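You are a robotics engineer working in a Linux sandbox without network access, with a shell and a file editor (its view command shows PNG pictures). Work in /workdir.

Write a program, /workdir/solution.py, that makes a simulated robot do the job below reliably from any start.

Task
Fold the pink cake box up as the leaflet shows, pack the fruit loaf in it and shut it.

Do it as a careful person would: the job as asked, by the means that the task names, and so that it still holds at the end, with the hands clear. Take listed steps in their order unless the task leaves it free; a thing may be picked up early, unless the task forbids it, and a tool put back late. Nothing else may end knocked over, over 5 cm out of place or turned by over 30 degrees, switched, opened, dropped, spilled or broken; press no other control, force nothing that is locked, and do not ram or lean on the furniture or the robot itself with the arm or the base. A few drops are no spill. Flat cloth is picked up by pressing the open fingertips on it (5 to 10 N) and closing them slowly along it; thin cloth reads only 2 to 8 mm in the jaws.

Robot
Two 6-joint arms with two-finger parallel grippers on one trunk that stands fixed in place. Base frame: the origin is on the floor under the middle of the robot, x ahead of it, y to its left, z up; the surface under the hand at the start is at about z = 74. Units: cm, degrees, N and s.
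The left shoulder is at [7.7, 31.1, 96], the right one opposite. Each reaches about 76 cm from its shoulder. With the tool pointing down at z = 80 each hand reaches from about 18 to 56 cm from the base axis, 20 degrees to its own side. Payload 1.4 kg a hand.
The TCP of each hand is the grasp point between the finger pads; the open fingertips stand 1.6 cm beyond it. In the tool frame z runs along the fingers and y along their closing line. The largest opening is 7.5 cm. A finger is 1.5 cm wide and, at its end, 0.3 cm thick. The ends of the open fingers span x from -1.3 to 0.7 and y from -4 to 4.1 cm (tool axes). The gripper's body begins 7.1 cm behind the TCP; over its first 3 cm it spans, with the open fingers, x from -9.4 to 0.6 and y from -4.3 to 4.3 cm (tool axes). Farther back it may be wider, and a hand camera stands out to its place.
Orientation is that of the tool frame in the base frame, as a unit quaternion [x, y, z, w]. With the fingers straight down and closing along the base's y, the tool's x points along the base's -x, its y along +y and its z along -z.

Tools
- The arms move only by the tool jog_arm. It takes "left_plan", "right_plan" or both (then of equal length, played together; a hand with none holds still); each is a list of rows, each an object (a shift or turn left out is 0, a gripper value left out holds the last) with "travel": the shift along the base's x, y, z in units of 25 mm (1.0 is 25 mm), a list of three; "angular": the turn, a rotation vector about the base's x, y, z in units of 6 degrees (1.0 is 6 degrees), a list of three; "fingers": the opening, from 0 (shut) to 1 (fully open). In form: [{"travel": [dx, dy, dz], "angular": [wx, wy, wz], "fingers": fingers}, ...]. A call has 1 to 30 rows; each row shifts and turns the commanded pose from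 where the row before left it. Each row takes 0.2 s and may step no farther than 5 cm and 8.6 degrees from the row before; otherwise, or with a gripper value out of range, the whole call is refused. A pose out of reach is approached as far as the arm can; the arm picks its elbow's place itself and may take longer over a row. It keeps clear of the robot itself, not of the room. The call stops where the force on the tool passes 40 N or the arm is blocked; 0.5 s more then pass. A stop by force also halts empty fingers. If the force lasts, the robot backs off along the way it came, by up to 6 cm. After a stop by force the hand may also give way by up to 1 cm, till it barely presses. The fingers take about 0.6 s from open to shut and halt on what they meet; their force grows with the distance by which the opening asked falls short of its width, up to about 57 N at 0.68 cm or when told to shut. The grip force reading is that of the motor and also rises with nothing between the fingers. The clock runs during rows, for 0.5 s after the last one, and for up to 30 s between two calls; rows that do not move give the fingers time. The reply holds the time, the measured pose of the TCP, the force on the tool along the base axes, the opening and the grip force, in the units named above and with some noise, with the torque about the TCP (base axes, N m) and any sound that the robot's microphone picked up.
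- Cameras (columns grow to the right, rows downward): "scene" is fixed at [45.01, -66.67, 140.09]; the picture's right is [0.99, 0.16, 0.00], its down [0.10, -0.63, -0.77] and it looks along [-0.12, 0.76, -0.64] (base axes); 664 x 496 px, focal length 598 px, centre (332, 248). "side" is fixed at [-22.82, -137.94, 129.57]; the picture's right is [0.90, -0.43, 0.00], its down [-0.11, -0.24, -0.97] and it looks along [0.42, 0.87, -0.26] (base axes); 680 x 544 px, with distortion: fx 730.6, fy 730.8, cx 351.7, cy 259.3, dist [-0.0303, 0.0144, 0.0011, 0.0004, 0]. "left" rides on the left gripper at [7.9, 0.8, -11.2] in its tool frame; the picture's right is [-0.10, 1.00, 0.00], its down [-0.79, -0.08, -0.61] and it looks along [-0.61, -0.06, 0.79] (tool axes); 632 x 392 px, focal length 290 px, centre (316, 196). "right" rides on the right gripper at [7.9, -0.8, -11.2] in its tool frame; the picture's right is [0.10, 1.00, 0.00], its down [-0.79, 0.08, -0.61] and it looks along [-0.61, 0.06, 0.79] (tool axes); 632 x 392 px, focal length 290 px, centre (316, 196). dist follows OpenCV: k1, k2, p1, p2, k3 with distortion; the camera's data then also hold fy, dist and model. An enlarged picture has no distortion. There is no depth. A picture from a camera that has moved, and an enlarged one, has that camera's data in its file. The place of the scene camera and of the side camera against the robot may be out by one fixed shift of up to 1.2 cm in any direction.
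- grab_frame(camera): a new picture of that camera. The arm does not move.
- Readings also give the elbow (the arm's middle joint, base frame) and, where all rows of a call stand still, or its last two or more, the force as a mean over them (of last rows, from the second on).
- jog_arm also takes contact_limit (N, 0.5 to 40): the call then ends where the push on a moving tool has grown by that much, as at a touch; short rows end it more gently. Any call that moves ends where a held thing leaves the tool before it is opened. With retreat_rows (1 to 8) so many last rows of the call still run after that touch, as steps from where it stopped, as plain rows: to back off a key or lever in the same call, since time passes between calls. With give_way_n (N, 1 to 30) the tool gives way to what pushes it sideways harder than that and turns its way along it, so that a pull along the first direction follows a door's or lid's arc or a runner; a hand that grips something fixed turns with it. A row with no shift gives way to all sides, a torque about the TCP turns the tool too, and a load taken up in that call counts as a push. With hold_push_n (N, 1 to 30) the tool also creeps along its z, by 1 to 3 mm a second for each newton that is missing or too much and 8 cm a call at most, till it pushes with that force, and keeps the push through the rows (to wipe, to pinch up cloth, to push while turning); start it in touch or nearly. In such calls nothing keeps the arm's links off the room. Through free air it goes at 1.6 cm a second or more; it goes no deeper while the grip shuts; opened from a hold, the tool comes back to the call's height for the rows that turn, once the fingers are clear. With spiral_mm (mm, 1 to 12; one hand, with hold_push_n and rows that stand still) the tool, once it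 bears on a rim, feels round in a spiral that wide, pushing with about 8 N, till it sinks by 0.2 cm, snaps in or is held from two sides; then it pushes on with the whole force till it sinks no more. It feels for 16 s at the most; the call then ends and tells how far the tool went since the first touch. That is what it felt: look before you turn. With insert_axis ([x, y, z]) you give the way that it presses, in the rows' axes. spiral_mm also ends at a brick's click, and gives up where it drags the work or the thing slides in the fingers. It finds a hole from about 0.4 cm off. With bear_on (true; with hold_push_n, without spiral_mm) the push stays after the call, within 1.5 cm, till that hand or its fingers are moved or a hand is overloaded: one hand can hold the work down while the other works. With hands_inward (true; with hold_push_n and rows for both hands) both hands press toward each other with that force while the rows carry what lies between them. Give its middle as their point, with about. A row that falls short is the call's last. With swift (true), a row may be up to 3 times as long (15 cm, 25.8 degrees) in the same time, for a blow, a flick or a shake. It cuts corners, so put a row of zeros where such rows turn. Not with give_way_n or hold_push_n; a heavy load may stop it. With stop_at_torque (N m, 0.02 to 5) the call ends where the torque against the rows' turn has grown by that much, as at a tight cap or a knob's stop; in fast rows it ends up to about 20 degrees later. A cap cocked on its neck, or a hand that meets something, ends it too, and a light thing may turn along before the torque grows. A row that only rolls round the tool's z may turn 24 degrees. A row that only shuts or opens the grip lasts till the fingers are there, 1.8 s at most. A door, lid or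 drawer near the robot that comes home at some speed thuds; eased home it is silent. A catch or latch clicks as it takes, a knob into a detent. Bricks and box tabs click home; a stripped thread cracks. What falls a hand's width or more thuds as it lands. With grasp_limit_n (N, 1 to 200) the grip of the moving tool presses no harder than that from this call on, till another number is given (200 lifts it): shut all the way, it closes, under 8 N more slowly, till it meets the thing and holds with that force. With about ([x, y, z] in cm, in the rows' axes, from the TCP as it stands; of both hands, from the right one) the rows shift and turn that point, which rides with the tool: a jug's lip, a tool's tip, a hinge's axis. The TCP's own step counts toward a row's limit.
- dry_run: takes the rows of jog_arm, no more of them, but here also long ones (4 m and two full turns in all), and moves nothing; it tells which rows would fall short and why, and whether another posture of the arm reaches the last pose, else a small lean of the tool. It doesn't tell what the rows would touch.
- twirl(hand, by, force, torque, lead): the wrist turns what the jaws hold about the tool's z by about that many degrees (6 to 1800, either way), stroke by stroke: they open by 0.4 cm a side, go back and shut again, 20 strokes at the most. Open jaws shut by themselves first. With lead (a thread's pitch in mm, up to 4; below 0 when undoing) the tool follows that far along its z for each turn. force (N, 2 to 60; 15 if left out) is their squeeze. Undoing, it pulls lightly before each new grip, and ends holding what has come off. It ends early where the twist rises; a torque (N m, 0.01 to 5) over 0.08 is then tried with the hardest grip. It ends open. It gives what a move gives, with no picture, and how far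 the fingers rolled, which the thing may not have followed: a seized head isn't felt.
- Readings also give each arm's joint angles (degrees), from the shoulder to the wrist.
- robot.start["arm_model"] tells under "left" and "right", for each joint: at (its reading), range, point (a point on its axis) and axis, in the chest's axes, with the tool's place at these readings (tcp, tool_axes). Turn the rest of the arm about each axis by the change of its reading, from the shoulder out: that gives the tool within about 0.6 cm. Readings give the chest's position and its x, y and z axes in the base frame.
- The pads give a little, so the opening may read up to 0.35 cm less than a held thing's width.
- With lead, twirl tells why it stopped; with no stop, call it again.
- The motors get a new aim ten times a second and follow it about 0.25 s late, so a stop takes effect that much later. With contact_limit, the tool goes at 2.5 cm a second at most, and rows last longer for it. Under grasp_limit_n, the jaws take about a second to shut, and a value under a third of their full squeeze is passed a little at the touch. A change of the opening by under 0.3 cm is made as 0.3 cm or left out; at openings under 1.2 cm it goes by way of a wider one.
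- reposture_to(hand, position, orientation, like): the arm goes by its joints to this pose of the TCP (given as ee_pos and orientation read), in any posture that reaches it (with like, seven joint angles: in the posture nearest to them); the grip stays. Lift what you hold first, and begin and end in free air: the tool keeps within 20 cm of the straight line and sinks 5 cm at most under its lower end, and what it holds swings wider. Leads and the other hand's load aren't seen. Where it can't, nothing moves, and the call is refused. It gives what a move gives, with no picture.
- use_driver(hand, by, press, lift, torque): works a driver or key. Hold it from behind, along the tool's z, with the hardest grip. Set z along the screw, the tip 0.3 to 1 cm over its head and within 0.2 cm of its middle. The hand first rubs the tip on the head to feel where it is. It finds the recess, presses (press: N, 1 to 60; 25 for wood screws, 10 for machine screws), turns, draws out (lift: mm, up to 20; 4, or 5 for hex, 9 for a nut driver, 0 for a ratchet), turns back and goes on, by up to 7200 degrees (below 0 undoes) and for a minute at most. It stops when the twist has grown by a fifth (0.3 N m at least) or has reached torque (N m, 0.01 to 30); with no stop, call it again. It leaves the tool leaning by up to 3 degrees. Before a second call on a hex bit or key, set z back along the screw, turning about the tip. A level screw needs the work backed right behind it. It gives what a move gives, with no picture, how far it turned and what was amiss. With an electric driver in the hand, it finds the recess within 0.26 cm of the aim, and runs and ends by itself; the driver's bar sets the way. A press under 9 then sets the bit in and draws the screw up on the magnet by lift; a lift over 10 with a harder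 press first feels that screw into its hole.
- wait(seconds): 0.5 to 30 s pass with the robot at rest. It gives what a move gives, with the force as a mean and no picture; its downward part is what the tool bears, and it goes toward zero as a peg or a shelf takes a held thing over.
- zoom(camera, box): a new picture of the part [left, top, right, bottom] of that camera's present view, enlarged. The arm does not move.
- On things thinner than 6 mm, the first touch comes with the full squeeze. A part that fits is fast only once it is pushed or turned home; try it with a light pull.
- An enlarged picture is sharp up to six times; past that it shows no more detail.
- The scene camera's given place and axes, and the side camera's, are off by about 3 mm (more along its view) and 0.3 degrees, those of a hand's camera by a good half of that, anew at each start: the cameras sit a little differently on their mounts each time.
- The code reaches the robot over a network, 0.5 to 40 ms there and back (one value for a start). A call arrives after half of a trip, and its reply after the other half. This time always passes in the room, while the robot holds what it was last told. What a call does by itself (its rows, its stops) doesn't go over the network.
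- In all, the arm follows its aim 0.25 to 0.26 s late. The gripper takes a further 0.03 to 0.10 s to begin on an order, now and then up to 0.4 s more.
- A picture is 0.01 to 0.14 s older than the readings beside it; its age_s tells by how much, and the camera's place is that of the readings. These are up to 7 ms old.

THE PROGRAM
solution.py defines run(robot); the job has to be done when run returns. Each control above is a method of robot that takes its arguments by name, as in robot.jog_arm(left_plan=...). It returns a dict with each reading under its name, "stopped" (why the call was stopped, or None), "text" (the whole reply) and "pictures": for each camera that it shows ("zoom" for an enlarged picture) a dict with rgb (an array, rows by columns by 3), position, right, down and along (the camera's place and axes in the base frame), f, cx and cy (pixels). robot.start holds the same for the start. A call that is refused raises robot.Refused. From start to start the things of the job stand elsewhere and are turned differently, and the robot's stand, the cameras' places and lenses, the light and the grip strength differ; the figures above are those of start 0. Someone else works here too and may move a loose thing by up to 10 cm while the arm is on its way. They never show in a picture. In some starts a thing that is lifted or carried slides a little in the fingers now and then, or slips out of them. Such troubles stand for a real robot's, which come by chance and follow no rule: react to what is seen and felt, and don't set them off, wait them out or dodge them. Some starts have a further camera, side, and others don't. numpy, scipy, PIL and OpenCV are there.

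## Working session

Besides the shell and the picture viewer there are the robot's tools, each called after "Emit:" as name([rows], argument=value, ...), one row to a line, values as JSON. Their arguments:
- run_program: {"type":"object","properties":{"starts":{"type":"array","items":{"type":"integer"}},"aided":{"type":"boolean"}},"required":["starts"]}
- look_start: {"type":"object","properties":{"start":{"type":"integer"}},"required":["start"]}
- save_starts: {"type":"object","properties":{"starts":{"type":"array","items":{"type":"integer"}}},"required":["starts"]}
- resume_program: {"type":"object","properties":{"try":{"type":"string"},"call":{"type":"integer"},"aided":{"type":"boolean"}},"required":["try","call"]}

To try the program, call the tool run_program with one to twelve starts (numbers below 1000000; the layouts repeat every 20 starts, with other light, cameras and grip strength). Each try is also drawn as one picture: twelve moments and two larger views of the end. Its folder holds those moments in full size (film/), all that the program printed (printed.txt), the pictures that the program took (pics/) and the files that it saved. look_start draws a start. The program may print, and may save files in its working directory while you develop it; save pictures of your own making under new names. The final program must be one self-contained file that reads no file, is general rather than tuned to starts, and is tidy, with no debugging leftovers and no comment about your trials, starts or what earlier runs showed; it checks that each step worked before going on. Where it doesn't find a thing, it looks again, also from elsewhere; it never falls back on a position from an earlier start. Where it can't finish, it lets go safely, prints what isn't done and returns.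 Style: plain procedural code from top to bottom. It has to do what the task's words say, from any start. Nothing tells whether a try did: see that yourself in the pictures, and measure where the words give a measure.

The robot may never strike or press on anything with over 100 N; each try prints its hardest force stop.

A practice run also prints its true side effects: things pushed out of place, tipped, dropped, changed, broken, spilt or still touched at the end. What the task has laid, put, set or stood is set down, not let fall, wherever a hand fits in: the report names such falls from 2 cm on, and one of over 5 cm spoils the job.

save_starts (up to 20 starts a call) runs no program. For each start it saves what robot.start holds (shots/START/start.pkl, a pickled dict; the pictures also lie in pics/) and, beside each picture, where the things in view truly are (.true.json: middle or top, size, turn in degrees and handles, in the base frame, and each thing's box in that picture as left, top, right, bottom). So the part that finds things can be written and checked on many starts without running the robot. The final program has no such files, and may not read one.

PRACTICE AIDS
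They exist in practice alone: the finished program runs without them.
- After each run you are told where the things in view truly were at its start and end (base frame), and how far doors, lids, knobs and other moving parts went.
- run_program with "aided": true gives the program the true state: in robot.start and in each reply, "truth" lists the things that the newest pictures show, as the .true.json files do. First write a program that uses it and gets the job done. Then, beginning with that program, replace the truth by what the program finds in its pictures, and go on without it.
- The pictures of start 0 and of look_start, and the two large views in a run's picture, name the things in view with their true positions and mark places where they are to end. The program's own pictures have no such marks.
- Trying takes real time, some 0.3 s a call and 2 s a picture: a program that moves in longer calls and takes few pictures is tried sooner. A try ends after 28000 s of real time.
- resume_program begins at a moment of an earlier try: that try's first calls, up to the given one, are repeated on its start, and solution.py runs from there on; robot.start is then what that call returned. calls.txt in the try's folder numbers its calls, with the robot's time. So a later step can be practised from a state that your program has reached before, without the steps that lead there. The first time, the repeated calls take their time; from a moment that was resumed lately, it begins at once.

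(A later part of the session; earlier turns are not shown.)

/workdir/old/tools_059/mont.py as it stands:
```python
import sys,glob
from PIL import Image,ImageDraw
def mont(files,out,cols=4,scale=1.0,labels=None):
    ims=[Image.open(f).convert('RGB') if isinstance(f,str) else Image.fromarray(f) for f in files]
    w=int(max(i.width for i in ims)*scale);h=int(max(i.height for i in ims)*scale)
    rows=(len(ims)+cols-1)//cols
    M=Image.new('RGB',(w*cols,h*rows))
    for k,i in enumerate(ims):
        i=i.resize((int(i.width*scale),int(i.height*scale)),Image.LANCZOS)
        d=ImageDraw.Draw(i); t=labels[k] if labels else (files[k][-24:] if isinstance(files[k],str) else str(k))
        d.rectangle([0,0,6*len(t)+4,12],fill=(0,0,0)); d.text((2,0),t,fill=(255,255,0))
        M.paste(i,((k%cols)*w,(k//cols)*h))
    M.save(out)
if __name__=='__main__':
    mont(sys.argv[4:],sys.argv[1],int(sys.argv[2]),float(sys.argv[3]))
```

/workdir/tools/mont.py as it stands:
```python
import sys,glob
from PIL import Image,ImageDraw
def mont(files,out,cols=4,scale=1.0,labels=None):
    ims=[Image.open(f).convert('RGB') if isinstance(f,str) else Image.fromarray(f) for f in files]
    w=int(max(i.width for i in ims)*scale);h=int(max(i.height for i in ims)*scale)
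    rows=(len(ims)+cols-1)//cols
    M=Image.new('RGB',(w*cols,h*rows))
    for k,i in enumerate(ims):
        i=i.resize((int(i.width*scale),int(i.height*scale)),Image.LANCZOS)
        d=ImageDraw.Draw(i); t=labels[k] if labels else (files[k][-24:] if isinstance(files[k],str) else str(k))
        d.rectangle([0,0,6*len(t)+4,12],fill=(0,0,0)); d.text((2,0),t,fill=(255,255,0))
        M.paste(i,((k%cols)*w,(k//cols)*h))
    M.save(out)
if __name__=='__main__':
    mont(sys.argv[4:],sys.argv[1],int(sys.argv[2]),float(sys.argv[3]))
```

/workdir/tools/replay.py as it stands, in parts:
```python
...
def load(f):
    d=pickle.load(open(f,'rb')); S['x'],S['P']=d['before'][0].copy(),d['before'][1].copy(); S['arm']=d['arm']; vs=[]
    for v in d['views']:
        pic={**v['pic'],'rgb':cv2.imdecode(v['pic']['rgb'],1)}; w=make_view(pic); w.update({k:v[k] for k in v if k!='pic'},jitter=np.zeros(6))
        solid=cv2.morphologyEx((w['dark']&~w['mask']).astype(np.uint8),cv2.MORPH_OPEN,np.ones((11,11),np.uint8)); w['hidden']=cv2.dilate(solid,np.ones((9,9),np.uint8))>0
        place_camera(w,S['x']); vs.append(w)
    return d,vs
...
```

```bash
cd /workdir && cat src/est.py src/find.py src/model.py
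```

```text
# ---------------------------------------------------------------- one estimate of box, creases, arm errors and cameras

S = {}
ANGLE_AT = {n: 3 + i for i, n in enumerate(CREASES)}
ERROR_AT = {'left': slice(17, 38), 'right': slice(38, 59)}
CAMERA_AT = {'left': slice(59, 65), 'right': slice(65, 71), 'scene': slice(71, 77), 'side': slice(77, 83)}
TIP_CORNERS = np.array([[0.62, -3.91, 1.55], [0.62, 3.91, 1.55]])


def start_estimate():
    arm = [1.5, 1.5, 1.5, 2.5, 2.5, 2.0] + [0.8] * 3 + [0.7] * 3 + [0.5] * 3 + [0.4] * 6
    sigma = [30, 30, 180] + [0.2] * 14 + arm * 2 + ([0.13] * 3 + [0.2] * 3) * 2 + ([0.8] * 3 + [0.35] * 3) * 2
    S['x'] = np.r_[38.0, 10, np.zeros(len(sigma) - 2)]
    S['P'] = np.diag(np.square(sigma))


def loosen(box=(0, 0), **creases):
    """Lets the estimate allow for what a push may have done: the box by (cm, degrees), creases by degrees."""
    d = np.zeros(len(S['x']))
    d[:3] = box[0], box[0], box[1]
    for name, s in creases.items():
        d[ANGLE_AT[name]] = s
    S['P'] = S['P'] + np.diag(d ** 2)


def expect(spread, **creases):
    """Sets the creases to the angles that they should have now."""
    for name, a in creases.items():
        i = ANGLE_AT[name]
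        S['x'][i] = a
        S['P'][i, :] = S['P'][:, i] = 0
        S['P'][i, i] = spread ** 2


def box(x=None):
    return box_frame(*(S['x'] if x is None else x)[:3])


def frames(x=None):
    x = S['x'] if x is None else x
    return panel_frames(box(x), dict(zip(CREASES, x[3:17])))


def angle(name):
    return S['x'][ANGLE_AT[name]]


def error_basis(hand, q):
    """How the arm's unknown joint offsets, sag and mounting shift and turn the tool from where it is read."""
    _, J, _ = forward(S['arm'][hand], q, True)
    return np.hstack([J, (J * J[2] * 1.9)[:, 1:4], np.eye(6), J * (q - [35, 30, 95, 50, 90, 0]) / 57])


def nudged(T, e):
    return pose(Rot.from_rotvec(e[3:], degrees=True).as_matrix() @ T[:3, :3], T[:3, 3] + e[:3])


def tool(hand):
    """Where the hand truly is."""
    r = S['reading']
    return nudged(read_pose(r, hand), error_basis(hand, read_joints(r, hand)) @ S['x'][ERROR_AT[hand]])


def place_camera(view, x):
    """Sets the view's camera pose from the estimate; returns its pivot and how the estimate moves it."""
    name, C = view['name'], camera_pose(view['pic'])
    D = np.zeros((6, len(x)))
    if name in HANDS:
        M = view['read']
        D[:, ERROR_AT[name]] = view['basis']
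        D[:3, CAMERA_AT[name]][:, :3] = D[3:, CAMERA_AT[name]][:, 3:] = M[:3, :3]
    else:
        M = C
        D[:, CAMERA_AT[name]] = np.eye(6)
    T = nudged(M, D @ x + view['jitter'])
    view['C'] = T @ np.linalg.inv(M) @ C
    return T[:3, 3], D


def view_of(name, pic):
    view = make_view(pic)
    view.update(name=name, jitter=np.zeros(6))
    if name in HANDS:
        view.update(read=read_pose(S['reading'], name), basis=error_basis(name, read_joints(S['reading'], name)))
    solid = cv2.morphologyEx((view['dark'] & ~view['mask']).astype(np.uint8), cv2.MORPH_OPEN, np.ones((11, 11), np.uint8))
    view['hidden'] = cv2.dilate(solid, np.ones((9, 9), np.uint8)) > 0
    place_camera(view, S['x'])
    return view


def observe(H, residual, noise):
    K = S['P'] @ H.T @ np.linalg.inv(H @ S['P'] @ H.T + noise ** 2 * np.eye(len(H)))
    S['x'] = S['x'] + K @ residual
    S['P'] = S['P'] - K @ H @ S['P']


def calibrate_mount(hand, pic):
    """Finds how the camera sits on the hand from where it shows the two open fingertips."""
    K = np.linalg.inv(read_pose(S['reading'], hand)) @ camera_pose(pic)
    g = cv2.GaussianBlur(pic['rgb'].astype(np.float32).max(2), (0, 0), 0.6)
    for corner, nominal in zip(TIP_CORNERS, project(pic, K, TIP_CORNERS)):
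        x0, y0 = int(nominal[0]) - 14, int(nominal[1]) - 12
        sub = cv2.resize(g[y0:y0 + 34, x0:x0 + 28], None, fx=4, fy=4, interpolation=cv2.INTER_CUBIC)
        low, high = np.percentile(sub[-24:], 15), np.median(sub[:24])
        count, label, stats, _ = cv2.connectedComponentsWithStats((sub < (low + high) / 2).astype(np.uint8))
        if high - low < 35 or count < 2:
            continue
        ys, xs = np.nonzero(label == 1 + np.argmax(stats[1:, 4]))
        top = np.sort(ys)[min(6, len(ys) - 1)]
        seen = np.array([x0 + (xs[ys <= top + 12].mean() + 0.5) / 4 - 0.5, y0 + (top + 0.5) / 4 - 0.5])
        if np.linalg.norm(seen - nominal) < 10:
            H = np.zeros((2, len(S['x'])))
            H[:, CAMERA_AT[hand]] = np.array([(project(pic, nudged(np.eye(4), 0.01 * e) @ K, corner) - nominal) / 0.01
                                              for e in np.eye(6)]).T
            observe(H, seen - nominal - H @ S['x'], 0.6)


def fit(views, x, spans):
    """Fits the estimate, from x on, to the outlines in the views. Returns it with its covariance."""
    n = len(x)
    x = x.copy()
    jitter = np.concatenate([np.repeat((0.05, 0.12) if v['name'] in HANDS else (0.01, 0.01), 3) for v in views])
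    prior = np.diag(np.r_[np.zeros(n), jitter ** -2.0])
    prior[:n, :n] = np.linalg.inv(S['P'])
    for v in views:
        v['jitter'] = np.zeros(6)
        place_camera(v, x)
    for reach in spans:
        found = [match_outline(v, frames(x), reach) for v in views]
        for _ in range(3):
            F = frames(x)
            stack = np.array(list(F.values()))
            A, g = prior.copy(), prior @ np.concatenate([S['x'] - x] + [-v['jitter'] for v in views])
            for k, (v, (R, target, ok)) in enumerate(zip(views, found)):
                pivot, D = place_camera(v, x)
                R, target, C = R[ok], target[ok], v['C']
                part, normal = R[:, 0].astype(int), R[:, 6:8]
                X = np.einsum('nij,nj->ni', stack[part, :3, :3], R[:, 1:4]) + stack[part, :3, 3]
                Q = (X - C[:3, 3]) @ C[:3, :3]
                G = v['pic']['f'] / Q[:, 2:] * np.c_[normal, -(normal * Q[:, :2]).sum(1) / Q[:, 2]] @ C[:3, :3].T
                miss = ((target - project(v['pic'], C, X)) * normal).sum(1)
                J = np.zeros((len(R), len(A)))
                J[:, n + 6 * k:n + 6 * k + 6] = twist = -np.c_[G, np.radians(np.cross(X - pivot, G))]
                J[:, :n] = twist @ D
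                J[:, :3] = np.c_[G[:, :2], np.radians(np.cross(X - F['base'][:3, 3], G)[:, 2])]
                for name, i in ANGLE_AT.items():
                    T, p = F[name], PANELS[name]
                    J[:, i] = MOVED_BY[name][part] * np.radians(np.cross(X - apply(T, p['point']), G) @ (T[:3, :3] @ p['axis']))
                noise = np.hypot(0.05 * v['pic']['f'] / Q[:, 2], 0.6) + 0.4 * (reach - 3)
                w = 0.25 / (np.hypot(0.05 * v['pic']['f'] / Q[:, 2], 0.6) * noise) / (1 + (miss / noise / 1.5) ** 2) ** 2
                A += J.T @ (w[:, None] * J)
                g += J.T @ (w * miss)
            step = np.linalg.solve(A, g)
            x += step[:n]
            for v, s in zip(views, step[n:].reshape(-1, 6)):
                v['jitter'] += s
                place_camera(v, x)
    return x, np.linalg.inv(A)[:n, :n]


def grab(name, around=None, radius=17):
    """A view from a hand camera, or from a fixed camera enlarged around a point."""
    robot = S['robot']
    if name in HANDS or around is None:
        return view_of(name, robot.grab_frame(camera=name)['pictures'][name])
    pic = robot.start['pictures'][name]
    C = camera_pose(pic)
    u, v = project(pic, C, around)
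    rows, cols = pic['rgb'].shape[:2]
    h = min(radius * pic['f'] / np.linalg.norm(around - C[:3, 3]), rows / 2)
    w = h * cols / rows
    u, v = np.clip(u, w, cols - w), np.clip(v, h, rows - h)
    return view_of(name, robot.zoom(camera=name, box=[float(a) for a in (u - w, v - h, u + w, v + h)])['pictures']['zoom'])


# ---------------------------------------------------------------- finding the box and the loaf

CELL = 0.5
GRID = np.stack(np.meshgrid(np.arange(-10, 90, CELL), np.arange(-50, 62, CELL), [TABLE + CARD], indexing='ij'), -1)[:, :, 0]


def wrap(deg):
    return (deg + 180) % 360 - 180


def tally(views, x):
    """How many outline points are found in the views, and how many should be: those before other card needn't."""
    hits = total = 0
    for view in views:
        place_camera(view, x)
        R, target, ok = match_outline(view, frames(x), 4)
        found = ok & (np.linalg.norm(target - R[:, 4:6], axis=1) < 3)
        backed = profiles(render(view, frames(x)), R[:, 4:6], R[:, 6:8], np.array([6.0]))[:, 0] > 0 if len(R) else found
        hits, total = hits + found.sum(), total + (found | ~backed).sum()
    return hits, total


def agreement(views, x):
    hits, total = tally(views, x)
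    return hits / max(total, 60)


def likeness(views, x):
    """Rates an estimate: outline that is there counts for it; outline that isn't, and wrongly coloured areas, against it."""
    hits, total = tally(views, x)
    wrong = 0
    for view in views:
        drawn = render(view, frames(x), 4) > 0
        seen, blind = (m[2::4, 2::4][:drawn.shape[0], :drawn.shape[1]] for m in (view['mask'], view['hidden'] | view['crust']))
        wrong += ((drawn != seen) & ~blind).sum()
    return hits - 0.5 * (total - hits) - 0.15 * wrong


def scan_crease(views, name, angles):
    """Sets a crease to that one of the angles at which the box is most like the views."""
    def at(a):
        x = S['x'].copy()
        x[ANGLE_AT[name]] = a
        return x
    expect(4, **{name: max(angles, key=lambda a: likeness(views, at(a)))})


def table_map(view):
    """What a view says of each cell of the table: above 0 where pink card hides it, below 0 where it is bare."""
    u = project(view['pic'], view['C'], GRID).astype(np.float32)
    evidence = np.where(view['mask'], 1, np.where(view['hidden'], 0, -0.5)).astype(np.float32)
    weight = ((GRID - view['C'][:3, 3]) @ view['C'][:3, 2] > 3) * (1 if view['name'] in HANDS else 2)
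    return (cv2.remap(evidence, u[..., 0], u[..., 1], cv2.INTER_NEAREST) * weight).astype(np.float32)


def shadow(view, x, half=56):
    """The cells round the box's middle that it hides from the camera."""
    out, eye = np.zeros((2 * half + 1, 2 * half + 1), np.float32), view['C'][:3, 3]
    for name, T in frames(x).items():
        P = apply(T, np.c_[PANELS[name]['poly'], np.zeros(len(PANELS[name]['poly']))])
        P = eye + (P - eye) * ((TABLE + CARD - eye[2]) / np.minimum(P[:, 2] - eye[2], -2))[:, None]
        cv2.fillPoly(out, [np.round((P[:, 1::-1] - x[1::-1]) / CELL + half).astype(np.int32)], 1)
    return out


def likely_places(views):
    """Tries the box, folded as it is, at all places and turns. Returns the three best unlike ones."""
    maps, found, best = [table_map(v) for v in views], [], []
    near = np.linalg.norm(GRID[..., :2] - [38, 8], axis=2) < 36
    for yaw in range(-180, 180, 6):
        x = np.r_[S['x'][:2], yaw, S['x'][3:]]
        score = near * sum(cv2.dilate(cv2.filter2D(m, -1, shadow(v, x), borderType=cv2.BORDER_CONSTANT),
                                      np.ones((9, 9) if v['name'] in HANDS else (3, 3))) for v, m in zip(views, maps))
        cell = np.unravel_index(np.argmax(cv2.GaussianBlur(score, (0, 0), 2)), score.shape)
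        found.append((score.max(), *GRID[cell][:2], yaw))
    for _, *place in sorted(found, reverse=True):
        if all(abs(wrap(place[2] - p[2])) > 25 for p in best):
            best.append(place)
    return best[:3]


def locate_box(views):
    """Finds the box anywhere in the views. Tells whether it did."""
    before, fits = (S['x'], S['P']), []
    for place in [before[0][:3]] + likely_places(views):
        S['x'], S['P'] = np.r_[place, before[0][3:]], before[1].copy()
        S['P'][:3] = S['P'][:, :3] = 0
        loosen((1.5, 4))
        x, P = fit(views, S['x'], (40, 30, 20, 12, 8, 5, 3, 3))
        fits.append((agreement(views, x), x, P))
    quality, x, P = max(fits, key=lambda f: f[0])
    S['x'], S['P'] = (x, P) if quality > 0.6 else before
    for view in views:
        place_camera(view, S['x'])
    return quality > 0.6


def look(*cameras, **ranges):
    """Updates the estimate from new pictures. Creases whose angle is in doubt are searched for over a range (low, high)."""
    views = [grab(name, box()[:3, 3]) for name in cameras]
    loosen(**{name: 15 for name in ranges})
    x, P = fit(views, S['x'], (25, 15, 8, 5, 3, 3))
    if ranges:
        before, S['x'] = S['x'], x
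        for name, (low, high) in ranges.items():
            scan_crease(views, name, np.arange(low, high + 1, 4))
            before[ANGLE_AT[name]] = angle(name)
        x, S['x'] = S['x'], before
        x, P = fit(views, x, (6, 4, 3, 3))
    if agreement(views, x) < 0.5:
        raise Failed('the box is not where it was')
    S['x'], S['P'] = x, P
    return views


def on_plane(view, pixels, z):
    """Where the rays through pixels meet the level z."""
    pic, C = view['pic'], view['C']
    rays = np.c_[(np.asarray(pixels, float) + 0.5 - [pic['cx'], pic['cy']]) / pic['f'], np.ones(len(pixels))] @ C[:3, :3].T
    return C[:3, 3] + rays * ((z - C[2, 3]) / np.minimum(rays[:, 2], -0.05))[:, None]


def see_loaf(view, height=0.0):
    """The top of a loaf that stands at a height above the table, as (x, y, yaw, how far its outline is from a whole loaf's), or None."""
    mask = cv2.morphologyEx(view['crust'].astype(np.uint8), cv2.MORPH_OPEN, np.ones((3, 3), np.uint8))
    mask = cv2.morphologyEx(mask, cv2.MORPH_CLOSE, np.ones((9, 9), np.uint8))
    best = None
    for contour in cv2.findContours(mask, cv2.RETR_EXTERNAL, cv2.CHAIN_APPROX_NONE)[0]:
        P = on_plane(view, contour[:, 0], TABLE + height + 2.65)[:, :2].astype(np.float32)
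        (x, y), (a, b), yaw = cv2.minAreaRect(P)
        if a < b:
            a, b, yaw = b, a, yaw + 90
        misfit = abs(a - 10.9) + 2 * abs(b - 5.1)
        if a * b > 8 and a < 16 and b < 9 and 12 < x < 70 and abs(y) < 50 and (best is None or misfit < best[3]):
            best = x, y, yaw, misfit
    return best

TABLE = 74.0
CARD = 0.28


def sym(half):
    return half + [(-x, y) for x, y in half[::-1]]


def make_panels():
    """Panels of the flat blank in its own frame (x to its right side, y to the lid, z from mid-card):
    parent, a point on the crease, the crease's axis, outline."""
    P = {'base': (None, None, None, sym([(7.65, -5.15), (7.65, 5.15)])),
         'front': ('base', (0, -5.15), (-1, 0), sym([(7.8, -10.45), (7.8, -5.15)])),
         'top': ('front', (0, -10.45), (-1, 0), sym([(7.4, -11.13), (7.4, -10.45)])),
         'inner': ('top', (0, -11.13), (-1, 0),
                   sym([(2.35, -16.25), (2.55, -16.55), (5.75, -16.55), (5.95, -16.25), (7.1, -16.25), (7.35, -11.13)])),
         'back': ('base', (0, 5.15), (1, 0), sym([(7.68, 5.15), (7.68, 10.46)])),
         'lid': ('back', (0, 10.46), (1, 0), sym([(7.25, 10.46), (7.25, 19.8)])),
         'flap': ('lid', (0, 19.8), (1, 0), sym([(6.7, 19.8), (5.6, 24.3)]))}
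    wing = [(7.25, 11.15), (8.2, 11.3), (9.1, 11.9), (10.0, 12.85), (10.9, 14.25), (11.8, 16.15), (11.8, 17.4), (7.25, 19.1)]
    for s, n in ((1, 'R'), (-1, 'L')):
        P['side' + n] = ('base', (7.65 * s, 0), (0, -s), [(s * x, y) for x, y in
                         [(7.65, -4.85), (12.97, -4.85), (12.97, 4.85), (7.65, 4.85)]])
        P['wing' + n] = ('lid', (7.22 * s, 0), (0, -s), [(s * x, y) for x, y in wing])
        for t, m in ((-1, 'fear'), (1, 'bear')):
            P[m + n] = ('side' + n, (0, 4.82 * t), (t, 0), [(s * x, t * y) for x, y in
                        [(7.98, 4.85), (12.8, 4.85), (12.8, 8.85), (11.85, 10.83), (7.98, 10.83)]])
    out = {}
    for name, (parent, point, axis, poly) in P.items():
        poly = np.array(poly, float)
        if cv2.contourArea(poly.astype(np.float32), True) < 0:
            poly = poly[::-1]
        out[name] = {'parent': parent, 'poly': poly,
                     'point': parent and np.r_[point, 0.0], 'axis': parent and np.r_[axis, 0.0]}
    return out


PANELS = make_panels()
CREASES = [n for n in PANELS if n != 'base']
SLOTS = [np.array([(a, -4.75), (a, -4.3), (b, -4.3), (b, -4.75)]) for a, b in ((2.38, 6.03), (-6.03, -2.38))]


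def box_frame(x, y, yaw):
    return pose(turn([0, 0, 1], yaw), [x, y, TABLE + CARD / 2])


def panel_frames(B, angles):
    F = {'base': B}
    for n in CREASES:
        p = PANELS[n]
        F[n] = F[p['parent']] @ hinge(p['point'], p['axis'], angles.get(n, 0.0))
    return F


def apply(T, P):
    return np.asarray(P, float) @ T[:3, :3].T + T[:3, 3]


def camera_pose(pic):
    U, _, Vt = np.linalg.svd(np.array([pic['right'], pic['down'], pic['along']]).T)
    return pose(U @ Vt, pic['position'])


def project(pic, C, P):
    Q = (np.asarray(P, float) - C[:3, 3]) @ C[:3, :3]
    z = np.maximum(Q[..., 2], 0.5)
    return np.stack([pic['cx'] + pic['f'] * Q[..., 0] / z, pic['cy'] + pic['f'] * Q[..., 1] / z], -1) - 0.5


def outline_samples(step=0.45):
    """Points along the panels' outlines: (panel, place, outward normal, is it a cut edge)."""
    out = {}
    for name, p in PANELS.items():
        rows = []
        for poly in [p['poly']] + (SLOTS if name == 'base' else []):
            for a, b in zip(poly, np.roll(poly, -1, 0)):
                L = np.linalg.norm(b - a)
                n = np.array([b[1] - a[1], a[0] - b[0]]) / L
                k = int(L / step)
                for t in (np.arange(k) + 0.5) / max(k, 1):
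                    x = a + t * (b - a)
                    probe = tuple(x + 0.12 * n)
                    joined = poly is p['poly'] and any(
                        (o == p['parent'] or PANELS[o]['parent'] == name) and
                        cv2.pointPolygonTest(PANELS[o]['poly'].astype(np.float32), probe, False) > 0 for o in PANELS)
                    rows.append([*x, *n, not joined])
        out[name] = np.array(rows)
    return out


SAMPLES = outline_samples()
```

```bash
cd /workdir && cat tools/mock.py tools/tune.py tools/m.py src/kin.py
```

```text
# offline kinematic stand-in: exec after tools/base.py and task files
from scipy.spatial import ConvexHull
def boxpts(x,y,z): return np.array([(a,b,c) for a in x for b in y for c in z],float)
def hand_parts(h,w):
    P={}
    for s in (1,-1):
        lev=lambda z,x0,t: boxpts([x0,0.6],[s*w/2,s*(w/2+t)],[z])
        P['f%+d'%s]=np.vstack([lev(1.6,-0.85,0.3),lev(-2.4,-5.6,1.5)])
        P['u%+d'%s]=np.vstack([lev(-2.4,-5.6,1.5),lev(-3.7,-9.4,2.0),lev(-6.3,-9.4,2.3)])
    P['rail']=boxpts([-9.4,0.8],[-4.4,4.4],[-8.6,-6.3])
    a=np.arange(8)*np.pi/4
    P['cyl']=np.array([(-4.4+3.1*np.cos(t),3.1*np.sin(t),z) for t in a for z in (-8.6,-17)])
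    P['plug']=boxpts([-9.6,-6],[-1.5,1.5],[-12,-8.6])
    y=0.8 if h=='left' else -0.8
    P['boom']=boxpts([-1.5,8],[min(0,y)-0.5,max(0,y)+0.5],[-13,-12]); P['cam']=boxpts([7.2,10.4],[y-1.3,y+1.3],[-14,-10.7])
    return P
def solid(V,step=0.7):
    H=ConvexHull(V); E={tuple(sorted((s[i],s[j]))) for s in H.simplices for i,j in((0,1),(1,2),(0,2))}
    pts=np.vstack([np.linspace(V[i],V[j],int(np.linalg.norm(V[i]-V[j])/step)+2) for i,j in E])
    return np.unique(H.equations.round(5),axis=0),pts
_c={}
def hand_solids(h,w):
    k=(h,round(w*2)/2)
    if k not in _c: _c[k]={n:solid(V) for n,V in hand_parts(*k).items()}
    return _c[k]
PS={n:solid(np.array([(x,y,z) for x,y in p['poly'] for z in (-.14,.14)]),0.5) for n,p in PANELS.items()}
def gap(A,TA,B,TB):
    T=np.linalg.inv(TB)@TA; P=apply(T,A[1]); d=(P@B[0][:,:3].T+B[0][:,3]).max(1).min()
    if d>4: return d
    P=apply(np.linalg.inv(T),B[1]); return min(d,(P@A[0][:,:3].T+A[0][:,3]).max(1).min())
def caps(h,q):
    T,_,p=forward(S['arm'][h],q,True); wr=apply(T,[-4.4,0,-17])
    return {'upper':(p[1],p[2],4.0),'fore':(p[2],p[3],4.0),'wrist':(p[3],p[4],3.8),'neck':(p[4],wr,3.5)}
EASELS=((46,19.5),)
M={'tag':'','rep':{},'t':0,'frames':[],'every':2}
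def note(k,v,what):
    r=M['rep'].setdefault(M['tag'],{})
    if k not in r or v<r[k][0]: r[k]=(v,what)
def easel_dist(E):
    return min(np.linalg.norm(np.maximum(np.c_[x0-E[:,0],y0-0.2*np.maximum(E[:,0]-x0,0)-E[:,1],E[:,2]-100.5],0),axis=1).min() for x0,y0 in EASELS)
def check(q,w,c=''):
    T={h:forward(S['arm'][h],q[h]) for h in HANDS}; H={h:hand_solids(h,w[h]) for h in HANDS}
    W={h:np.vstack([apply(T[h],s[1]) for s in H[h].values()]) for h in HANDS}
    C={h:{n:(np.linspace(a,b,12),r) for n,(a,b,r) in caps(h,q[h]).items()} for h in HANDS}
    if np.linalg.norm(T['left'][:3,3]-T['right'][:3,3])<34:
        note(c+'hands',*min((gap(a,T['left'],b,T['right']),m+'/'+n) for m,a in H['left'].items() for n,b in H['right'].items()))
    for h,o in (HANDS,HANDS[::-1]):
        for n,(P,r) in C[h].items():
            note(c+'arms',np.linalg.norm(P[:,None]-W[o][None,::3],axis=2).min()-r,h[0]+n+'/hand')
            for m,(Q,r2) in C[o].items(): note(c+'arms',np.linalg.norm(P[:,None]-Q[None],axis=2).min()-r-r2,h[0]+n+'/'+m)
        A=np.vstack([W[h]]+[P-[r,0,0] for n,(P,r) in C[h].items() if n in('wrist','neck')])
        note(c+'ped',np.maximum(A[:,0]-16,np.maximum(A[:,2]-88,82-A[:,2])).min(),h[0])
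        if not c:
            for n,(E,r) in {'hand':(W[h],0),**C[h]}.items(): note('easel',easel_dist(E)-r,h[0]+n)
        if not c: note('table',*min((apply(T[h],s[1])[:,2].min()-74,h[0]+n) for n,s in H[h].items() if n[0]!='f'))
def mock_follow(goals,widths=None,strains=None,free=False,rest=1,**o):
    n=len(next(iter(goals.values()))); widths=widths or {}
    for i in range(n):
        for h in goals:
            q=S['goal'][h]=np.array(goals[h][i]); c=q+(strains[h][i] if strains else 0); rg=S['arm'][h]['range']
            room=np.minimum(c-rg[:,0],rg[:,1]-c); note('limit',room.min(),h[0]+'j%d'%(room.argmin()+1))
            if h in widths: S['width'][h]=widths[h][i]
            S['command'][h]=c
        if i%M['every']==0 or i==n-1:
            check(S['goal'],S['width'])
            if any(np.abs(S['command'][h]-S['goal'][h]).max()>1 for h in HANDS): check(S['command'],S['width'],'C')
    M['t']+=0.2*(n+rest)+0.5
    for h in goals: set_reading(h)
def set_reading(h):
    T=forward(S['arm'][h],S['goal'][h]); r=S['reading']
    r[h+'_ee_pos']=T[:3,3]; r[h+'_orientation']=Rot.from_matrix(T[:3,:3]).as_quat(); r[h+'_width']=S['width'][h]
    j=np.zeros(7); j[JOINTS]=S['goal'][h]; r[h+'_joint angles']=j
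def touching(margin=0.3):
    out=[]
    for h in HANDS:
        T=forward(S['arm'][h],S['goal'][h])
        for n,F in frames().items():
            d,m=min((gap(a,T,PS[n],F),m) for m,a in hand_solids(h,S['width'][h]).items())
            if d<margin: out.append('%s%s/%s %.1f'%(h[0],m,n,d))
    return out
def picture(name,views=((25,-60),(10,0),(89,-90)),size=420,span=44):
    ims=[]
    for el,az in views:
        e=turn([0,0,1],az)@turn([0,1,0],-el); R=box()[:3,:3]@e; c=box()[:3,3]+[0,0,8]
        pr=lambda P:np.int32(np.c_[(P-c)@R[:,1],-(P-c)@R[:,2]]*size/span+size/2)
        im=np.full((size,size,3),255,np.uint8); items=[]
        for n,F in frames().items():
            P=apply(F,np.c_[PANELS[n]['poly'],np.zeros(len(PANELS[n]['poly']))]); items.append((P,(200,170,255)))
        for h,col in zip(HANDS,((200,140,100),(110,180,110))):
            T=forward(S['arm'][h],S['goal'][h]); items+=[(apply(T,V),col) for V in hand_parts(h,S['width'][h]).values()]
            for a,b,r in caps(h,S['goal'][h]).values(): cv2.line(im,*map(tuple,pr(np.array([a,b]))),(225,225,225),int(2*r*size/span))
        for P,col in sorted(items,key=lambda i:(i[0]@R[:,0]).mean()):
            u=cv2.convexHull(pr(P)); o=im.copy(); cv2.fillPoly(o,[u],col); im=cv2.addWeighted(o,.7,im,.3,0); cv2.polylines(im,[u],True,(40,40,40))
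        ims.append(im)
    im=np.hstack(ims); cv2.putText(im,name,(5,15),0,.5,(0,0,0)); M['frames'].append(im); cv2.imwrite('/workdir/v/m.png',np.vstack(M['frames']))
def mock_start(n=17,place=None,loaf=None):
    st=pickle.load(open('/workdir/shots/%d/start.pkl'%n,'rb'))
    class Refused(Exception): pass
    class R: start=st
    R.Refused=Refused
    start_estimate(); start_motion(R); S['clicks']=2; S['reading']=dict(st); M['t']=0; M['rep']={}
    T={t['name']:t for f in glob.glob('/workdir/shots/%d/pics/*.true.json'%n) for t in json.load(open(f))['things']}
    b=T['pink cake box']; S['x'][:3]=place or (*b['centre'][:2],b['yaw'])
    M['loaf']=loaf or (*T['fruit loaf']['centre'][:2],T['fruit loaf']['yaw'])
def mock_grip(rest=3,**w):
    for h in HANDS:
        if h in w: S['width'][h]=w[h]; set_reading(h)
LIM={'Chands':3.5,'Carms':5,'Cped':2.5,'hands':3.5,'arms':5,'ped':2.5,'table':1,'limit':5,'easel':2}
def say(tag,touch=False,always=False):
    r=M['rep'].pop(M['tag'],{})
    bad=' '.join('%s %.1f %s;'%(k,*v) for k,v in r.items() if v[0]<LIM[k])
    if bad or always: print('%-22s t%.0f'%(tag,M['t']),bad,'|' if touch else '',', '.join(touching()) if touch else '')
    if tag in M.get('draw',()): picture(tag)
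follow=mock_follow; grip=mock_grip
def wait(s): M['t']+=s
def settle(*a,**k): pass
def look(*a,**k): return [None]
def find_box(views=()):
    if not views:
        x,y,z=32, np.clip(S['x'][1], -5, 8), 16
        travel({'left': over(x, y + 14, z), 'right': over(x, y - 14, z)}, z)
def begin(): pass
def grab(*a,**k): return None
def see_loaf(*a): return (*M['loaf'],0)
def require(fact,trouble): pass
def opening(hand):
    w=S['width'][hand]
    return 0.85 if w==0 and np.linalg.norm(tip(hand)-[-2.6,-4.75,3.4])<1.5 else w
_put=put_loaf
def put_loaf(T,w):
    _put(T,w); M['loaf']=(*apply(T,TIP)[:2],180)
def traced(f):
    def g(*a,**k):
        M['depth']=M.get('depth',0)+1
        try: return f(*a,**k)
        finally:
            M['depth']-=1
            if not M['depth']:
                fr=sys._getframe(1); say(' %s:%d'%(fr.f_code.co_name,fr.f_lineno),M.get('touch'),M.get('touch'))
    return g
move=traced(move); travel=traced(travel)

def easel_gap(B):
    P=np.vstack([apply(F,PS[n][1]) for n,F in frames(np.r_[B,S['x'][3:]]).items()]); z=P[:,2]-74
    return easel_dist(P)
_slide=slide_held
def slide_held(hand,*stops):
    st=np.vstack([S['x'][:3],stops])
    note('easel',min(easel_gap(p) for a,b in zip(st,st[1:]) for p in np.linspace(a,b,7)[1:]),'box'); _slide(hand,*stops)
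exec(open('/workdir/tools/base.py').read()); exec(open('/workdir/tools/mock.py').read())
import copy,ast
SRC=open('/workdir/src/task.py').read()
FUN={n.name:ast.get_source_segment(SRC,n) for n in ast.parse(SRC).body if isinstance(n,ast.FunctionDef)}
_say=say
def say(*a,**k): pass
_check=check
def check(q,w,c=''):
    _check(q,w,c)
    if not c:
        for h,ns in M.get('avoid',{}).items():
            T=forward(S['arm'][h],q[h]); F=frames()
            for n in ns: note('card',min(gap(a,T,PS[n],F[n]) for a in hand_solids(h,w[h]).values()),h[0]+n)
LIM['card']=0.5
def prepare(first,n=17):
    mock_start(n); M['every']=1000
    for what,f,*a in STEPS[:first]: globals()[f.__name__](*a)
    M['every']=2
    return copy.deepcopy({k:v for k,v in S.items() if k not in('robot','reading')}),dict(S['reading']),M['loaf']
def edit(*subs):
    src=dict(FUN)
    for f,a,b in subs:
        assert a in src[f],(f,a); src[f]=src[f].replace(a,b)
    for f in {s[0] for s in subs}: exec(src[f],globals())
def trial(saved,first,last,verbose=False,shift=(0,0,0)):
    S.update(copy.deepcopy(saved[0])); S['reading']=dict(saved[1]); M['loaf']=saved[2]; M['rep']={}; S['x'][:3]+=shift
    try:
        for what,f,*a in STEPS[first:last]: globals()[f.__name__](*a)
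    except Failed as e: return -10,str(e)
    r=sorted(((v[0]-LIM[k])*{'limit':0.3,'card':2}.get(k,1),k+' '+v[1]) for k,v in M['rep'][''].items())
    if verbose: print([(round(float(a),1),b) for a,b in r[:5]])
    return r[0][0]+0.2*min(r[1][0],1.5),r[0][1]
def search(f,x0,sd,n=100,seed=0):
    rng=np.random.default_rng(seed); x=np.array(x0,float); b=f(x); sd=np.array(sd,float)
    for i in range(n):
        y=x+sd*rng.normal(size=len(x))*(1-0.75*i/n); v=f(y)
        if v[0]>b[0]: x,b=y,v
    return x,b
# m.py start first last [touch]
exec(open('/workdir/tools/base.py').read()); exec(open('/workdir/tools/mock.py').read())
M['draw']=os.environ.get('D','').split(',')
first,last=int(sys.argv[2]),int(sys.argv[3])
for n in eval('['+sys.argv[1]+']'):
    print('START',n); mock_start(n)
    if last<=3: EASELS=({12:(46,19.5),8:(49.5,20),3:(46,29),2:(47,42),0:(67,16),9:(64,17),15:(55,18.5),7:(51,31),14:(55,26),17:(56,25),1:(55,30),16:(54,29)}.get(n,(56,30)),)
    for k,(what,f,*a) in enumerate(STEPS[:last]):
        M['touch']=len(sys.argv)>4 and k>=first; M['every']=2 if k>=first else 1000
        if last>3 and k>=first: print('--',k,what,'t%.0f'%M['t'],S['x'][:3])
        try: globals()[f.__name__](*a)
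        except Failed as e: print('FAILED',k,what,e); break
import re

import cv2
import numpy as np
from scipy.spatial.transform import Rotation as Rot

HANDS = ('left', 'right')
JOINTS = [0, 1, 3, 4, 5, 6]


def pose(R=None, p=None):
    T = np.eye(4)
    if R is not None:
        T[:3, :3] = R
    if p is not None:
        T[:3, 3] = p
    return T


def turn(axis, deg):
    a = np.asarray(axis, float)
    a = a / np.linalg.norm(a)
    K = np.array([[0, -a[2], a[1]], [a[2], 0, -a[0]], [-a[1], a[0], 0]])
    t = np.radians(deg)
    return np.eye(3) + np.sin(t) * K + (1 - np.cos(t)) * K @ K


def hinge(point, axis, deg):
    R = turn(axis, deg)
    return pose(R, np.asarray(point) - R @ np.asarray(point, float))


def rotvec(R):
    return Rot.from_matrix(R).as_rotvec(degrees=True)


def read_pose(r, hand):
    return pose(Rot.from_quat(r[hand + '_orientation']).as_matrix(), r[hand + '_ee_pos'])


def read_joints(r, hand):
    return np.array(r[hand + '_joint angles'], float)[JOINTS]


def load_arm(start, hand):
    m = start['arm_model'][hand]
    C = np.array(start['chest axes'], float).T
    o = np.array(start['chest position'], float)
    U, _, Vt = np.linalg.svd(C @ np.array(m['tool_axes'], float).T)
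    axes = np.array(m['axis'], float)[JOINTS] @ C.T
    return {'at': np.array(m['at'])[JOINTS], 'range': np.array(m['range'])[JOINTS],
            'point': np.array(m['point'])[JOINTS] @ C.T + o,
            'axis': axes / np.linalg.norm(axes, axis=1)[:, None],
            'tool': pose(U @ Vt, C @ np.array(m['tcp']) + o)}


def forward(arm, q, jac=False):
    T = np.eye(4)
    pts, axs = [], []
    for p, a, d in zip(arm['point'], arm['axis'], q - arm['at']):
        pts.append(T[:3, :3] @ p + T[:3, 3])
        axs.append(T[:3, :3] @ a)
        T = T @ hinge(p, a, d)
    T = T @ arm['tool']
    if not jac:
        return T
    axs = np.array(axs)
    return T, np.vstack([np.radians(np.cross(axs, T[:3, 3] - np.array(pts))).T, axs.T]), np.array(pts)


def inverse(arm, T, q):
    q = np.array(q, float)
    for _ in range(40):
        F, J, _ = forward(arm, q, True)
        e = np.r_[T[:3, 3] - F[:3, 3], rotvec(T[:3, :3] @ F[:3, :3].T)]
        if np.abs(e).max() < 1e-3:
            break
        step = np.linalg.solve(J.T @ J + 1e-4 * np.eye(6), J.T @ e)
        q += step * min(1, 20 / np.abs(step).max())
    return q, np.abs(e).max()
```

```bash
cd /workdir && python3 - <<'E'
import json,glob,numpy as np
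for n in range(20):
    T={t['name']:t for f in glob.glob('shots/%d/pics/*.true.json'%n) for t in json.load(open(f))['things']}
    for k,t in T.items():
        if 'box' not in k and 'loaf' not in k:
            print(n,k,{a:b for a,b in t.items() if a in('centre','size','yaw','top')})
E
ls runs/066_start12 | head -80; tail -30 runs/066_start12/log.txt
```

```text
calls.txt
cp_0.pkl
cp_1.pkl
cp_10.pkl
cp_11.pkl
cp_12.pkl
cp_2.pkl
cp_3.pkl
cp_4.pkl
cp_5.pkl
cp_6.pkl
cp_7.pkl
cp_8.pkl
cp_9.pkl
film
film.png
l001.pkl
l010.pkl
l014.pkl
l018.pkl
l022.pkl
l024.pkl
l026.pkl
l028.pkl
l030.pkl
l032.pkl
l034.pkl
l036.pkl
l038.pkl
l039.pkl
l040.pkl
l041.pkl
l043.pkl
l044.pkl
l045.pkl
l046.pkl
l047.pkl
l048.pkl
l050.pkl
l051.pkl
l052.pkl
l054.pkl
l056.pkl
l057.pkl
log.txt
pics
printed.txt
s001_locate_scene.jpg
s002_locate_right.jpg
s003_locate_left.jpg
s004_locate_side.jpg
s005_loaf_scene.jpg
s006_loaf_right.jpg
s007_loaf_side.jpg
s008_loaf_right.jpg
s009_loaf_right.jpg
s010_locate_scene.jpg
s011_locate_right.jpg
s012_locate_left.jpg
s013_locate_side.jpg
s014_locate_scene.jpg
s015_locate_right.jpg
s016_locate_left.jpg
s017_locate_side.jpg
s018_locate_scene.jpg
s019_locate_right.jpg
s020_locate_left.jpg
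s021_locate_side.jpg
s022_lift_edge_left.jpg
s023_lift_edge_right.jpg
s024_survey_left.jpg
s025_survey_right.jpg
s026_lift_edge_left.jpg
s027_lift_edge_right.jpg
s028_survey_left.jpg
s029_survey_right.jpg
s030_fold_front_ear_left.jpg
s031_fold_front_ear_right.jpg
s032_survey_left.jpg
s033_survey_right.jpg
LOOK 48 raise_back:1223 #249 agree 56/57 94/95 err [-0.7 -0.1 -0.5]  cpu 0.7
STEP 11 fold the left wing in #249 t450
 t hold_front:974 #251 t452 
LOOK 50 hold_front:975 #252 agree 108/110 err [-0.6 -0.1 -0.5]  cpu 0.1
 m hold_front:976 #253 t454 | r tip [-2.7 -4.6 3.4] off [-0.1 0.1 0. ] F [1. -0. 1.] w 2.98
 g hold_front:978 #256 t458 inner 92 | box [41.8 -7.9 -3. ] | r tip [-2.6 -4.7 3.4] off [-0. 0. 0.] F [-5. -1. 0.] w 0.88
 t hold_front:981 #259 t462 
 m slide_held:945 #260 t464 | box [49.3 -9.7 18. ] | r tip [6.7 -6.8 3.4] off [0.1 0. 0. ] F [-8. -2. 1.] w 0.88
LOOK 51 hold_front:983 #261 agree 84/84 err [-0.9 -0.2 -0.2]  cpu 0.1
 t fold_wing:1236 #265 t474 
LOOK 52 fold_wing:1237 #267 agree 9/15 84/99 err [-0.8 -0.1 -0.1]  cpu 0.2
 m fold_wing:1239 #268 t477 | l tip [-10.3 12.1 8.9] off [0.2 -0. 0. ] F [-0. 4. 2.] w 5.00
 g pinch_card:868 #269 t479 wingL 12 | l tip [-10.3 12. 9. ] off [0.1 -0.2 0.1] F [-2. 3. 2.] w 0.20
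 m fold_wing:1241 #270 t485 back 44 flap -14 wingL 154 | box [49. -9.9 18. ] | l tip [-4. 12. 9.1] off [0.2 -0.2 0.2] F [-0. -1. 3.] w 0.20
 w fold_wing:1242 #271 t493 | box [49. -9.9 19. ]
 m fold_wing:1243 #272 t496 back 42 flap -1 lid 3 wingL 93 | box [49. -10. 18.] | l tip [-7. 10.3 10.6] off [0.1 -0.5 0.2] F [3. -3. 1.] w 0.20
 g fold_wing:1244 #273 t498 lid 0 | l tip [-7.2 10.6 10.2] off [-0.1 -0.1 -0.1] F [3. -4. -0.] w 2.99
 m fold_wing:1245 #274 t499 | l tip [-6.9 16.1 15.6] off [0.2 -0. -0.1] F [3. -4. 0.] w 2.99
LOOK 54 fold_wing:1248 #276 agree 53/74 81/85 err [-0.7 -0.   0.8]  cpu 0.9
STEP 12 fold the right wing in #276 t499
 t hold_front:981 #279 t506 
 m slide_held:945 #280 t508 | box [39.6 -8.9 23. ] | r tip [-10.7 -0.8 3.5] off [0.2 0.1 0.1] F [6. -1. -1.] w 0.88
LOOK 56 hold_front:983 #284 agree 82/90 err [-1.   0.1  1. ]  cpu 0.1
 t fold_wing:1236 #287 t516 | box [39.4 -8.7 25. ]
LOOK 57 fold_wing:1237 #289 agree 19/21 80/101 err [-1.   0.1  0.1]  cpu 0.2
  NOTE 290 the left forearm leant on something, up to 6 N
 m fold_wing:1239 #290 t518 | l tip [13. 11.5 10.8] off [2.6 -1.2 2.4] F [-2. 4. 3.] w 4.96
  NOTE 291 the left forearm leant on something, up to 5 N
 g pinch_card:868 #291 t520 | l tip [13.1 11.4 10.8] off [2.6 -1.3 2.4] F [-1. 3. 3.] w 0.00
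TROUBLE fold_wing (1,) the fingers missed the wing #291
```

```bash
cd /workdir && ls shots/12 shots/12/pics; python3 -c "
import json;d=json.load(open('shots/12/pics/000_scene.true.json'));print(d.keys());print([t['name'] for t in d['things']])"; cat runs/066_start12/printed.txt | tail -5; ls runs/066_start12/film; python3 tools/mont.py v/a.png 2 1 shots/12/pics/000_scene.png shots/12/pics/000_side.png runs/066_start12/s059* runs/066_start12/s06*
```

```text
shots/12:
pics
start.pkl

shots/12/pics:
000_left.json
000_left.png
000_left.true.json
000_right.json
000_right.png
000_right.true.json
000_scene.json
000_scene.png
000_scene.true.json
000_side.json
000_side.png
000_side.true.json
dict_keys(['time_s', 'things'])
['pink cake box', 'fruit loaf', 'pink cake box inside', 'pink cake box front wall', 'pink cake box wall top', 'pink cake box left side', 'pink cake box left front ear', 'pink cake box back wall', 'pink cake box inner wall', 'pink cake box right side', 'pink cake box right front ear', 'pink cake box left back ear', 'pink cake box right lid wing', 'pink cake box right back ear', 'pink cake box lid', 'pink cake box left lid wing']
00_0s.png
01_19s.png
02_42s.png
03_66s.png
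04_85s.png
05_112s.png
06_150s.png
07_192s.png
08_255s.png
09_336s.png
10_419s.png
11_520s.png
```

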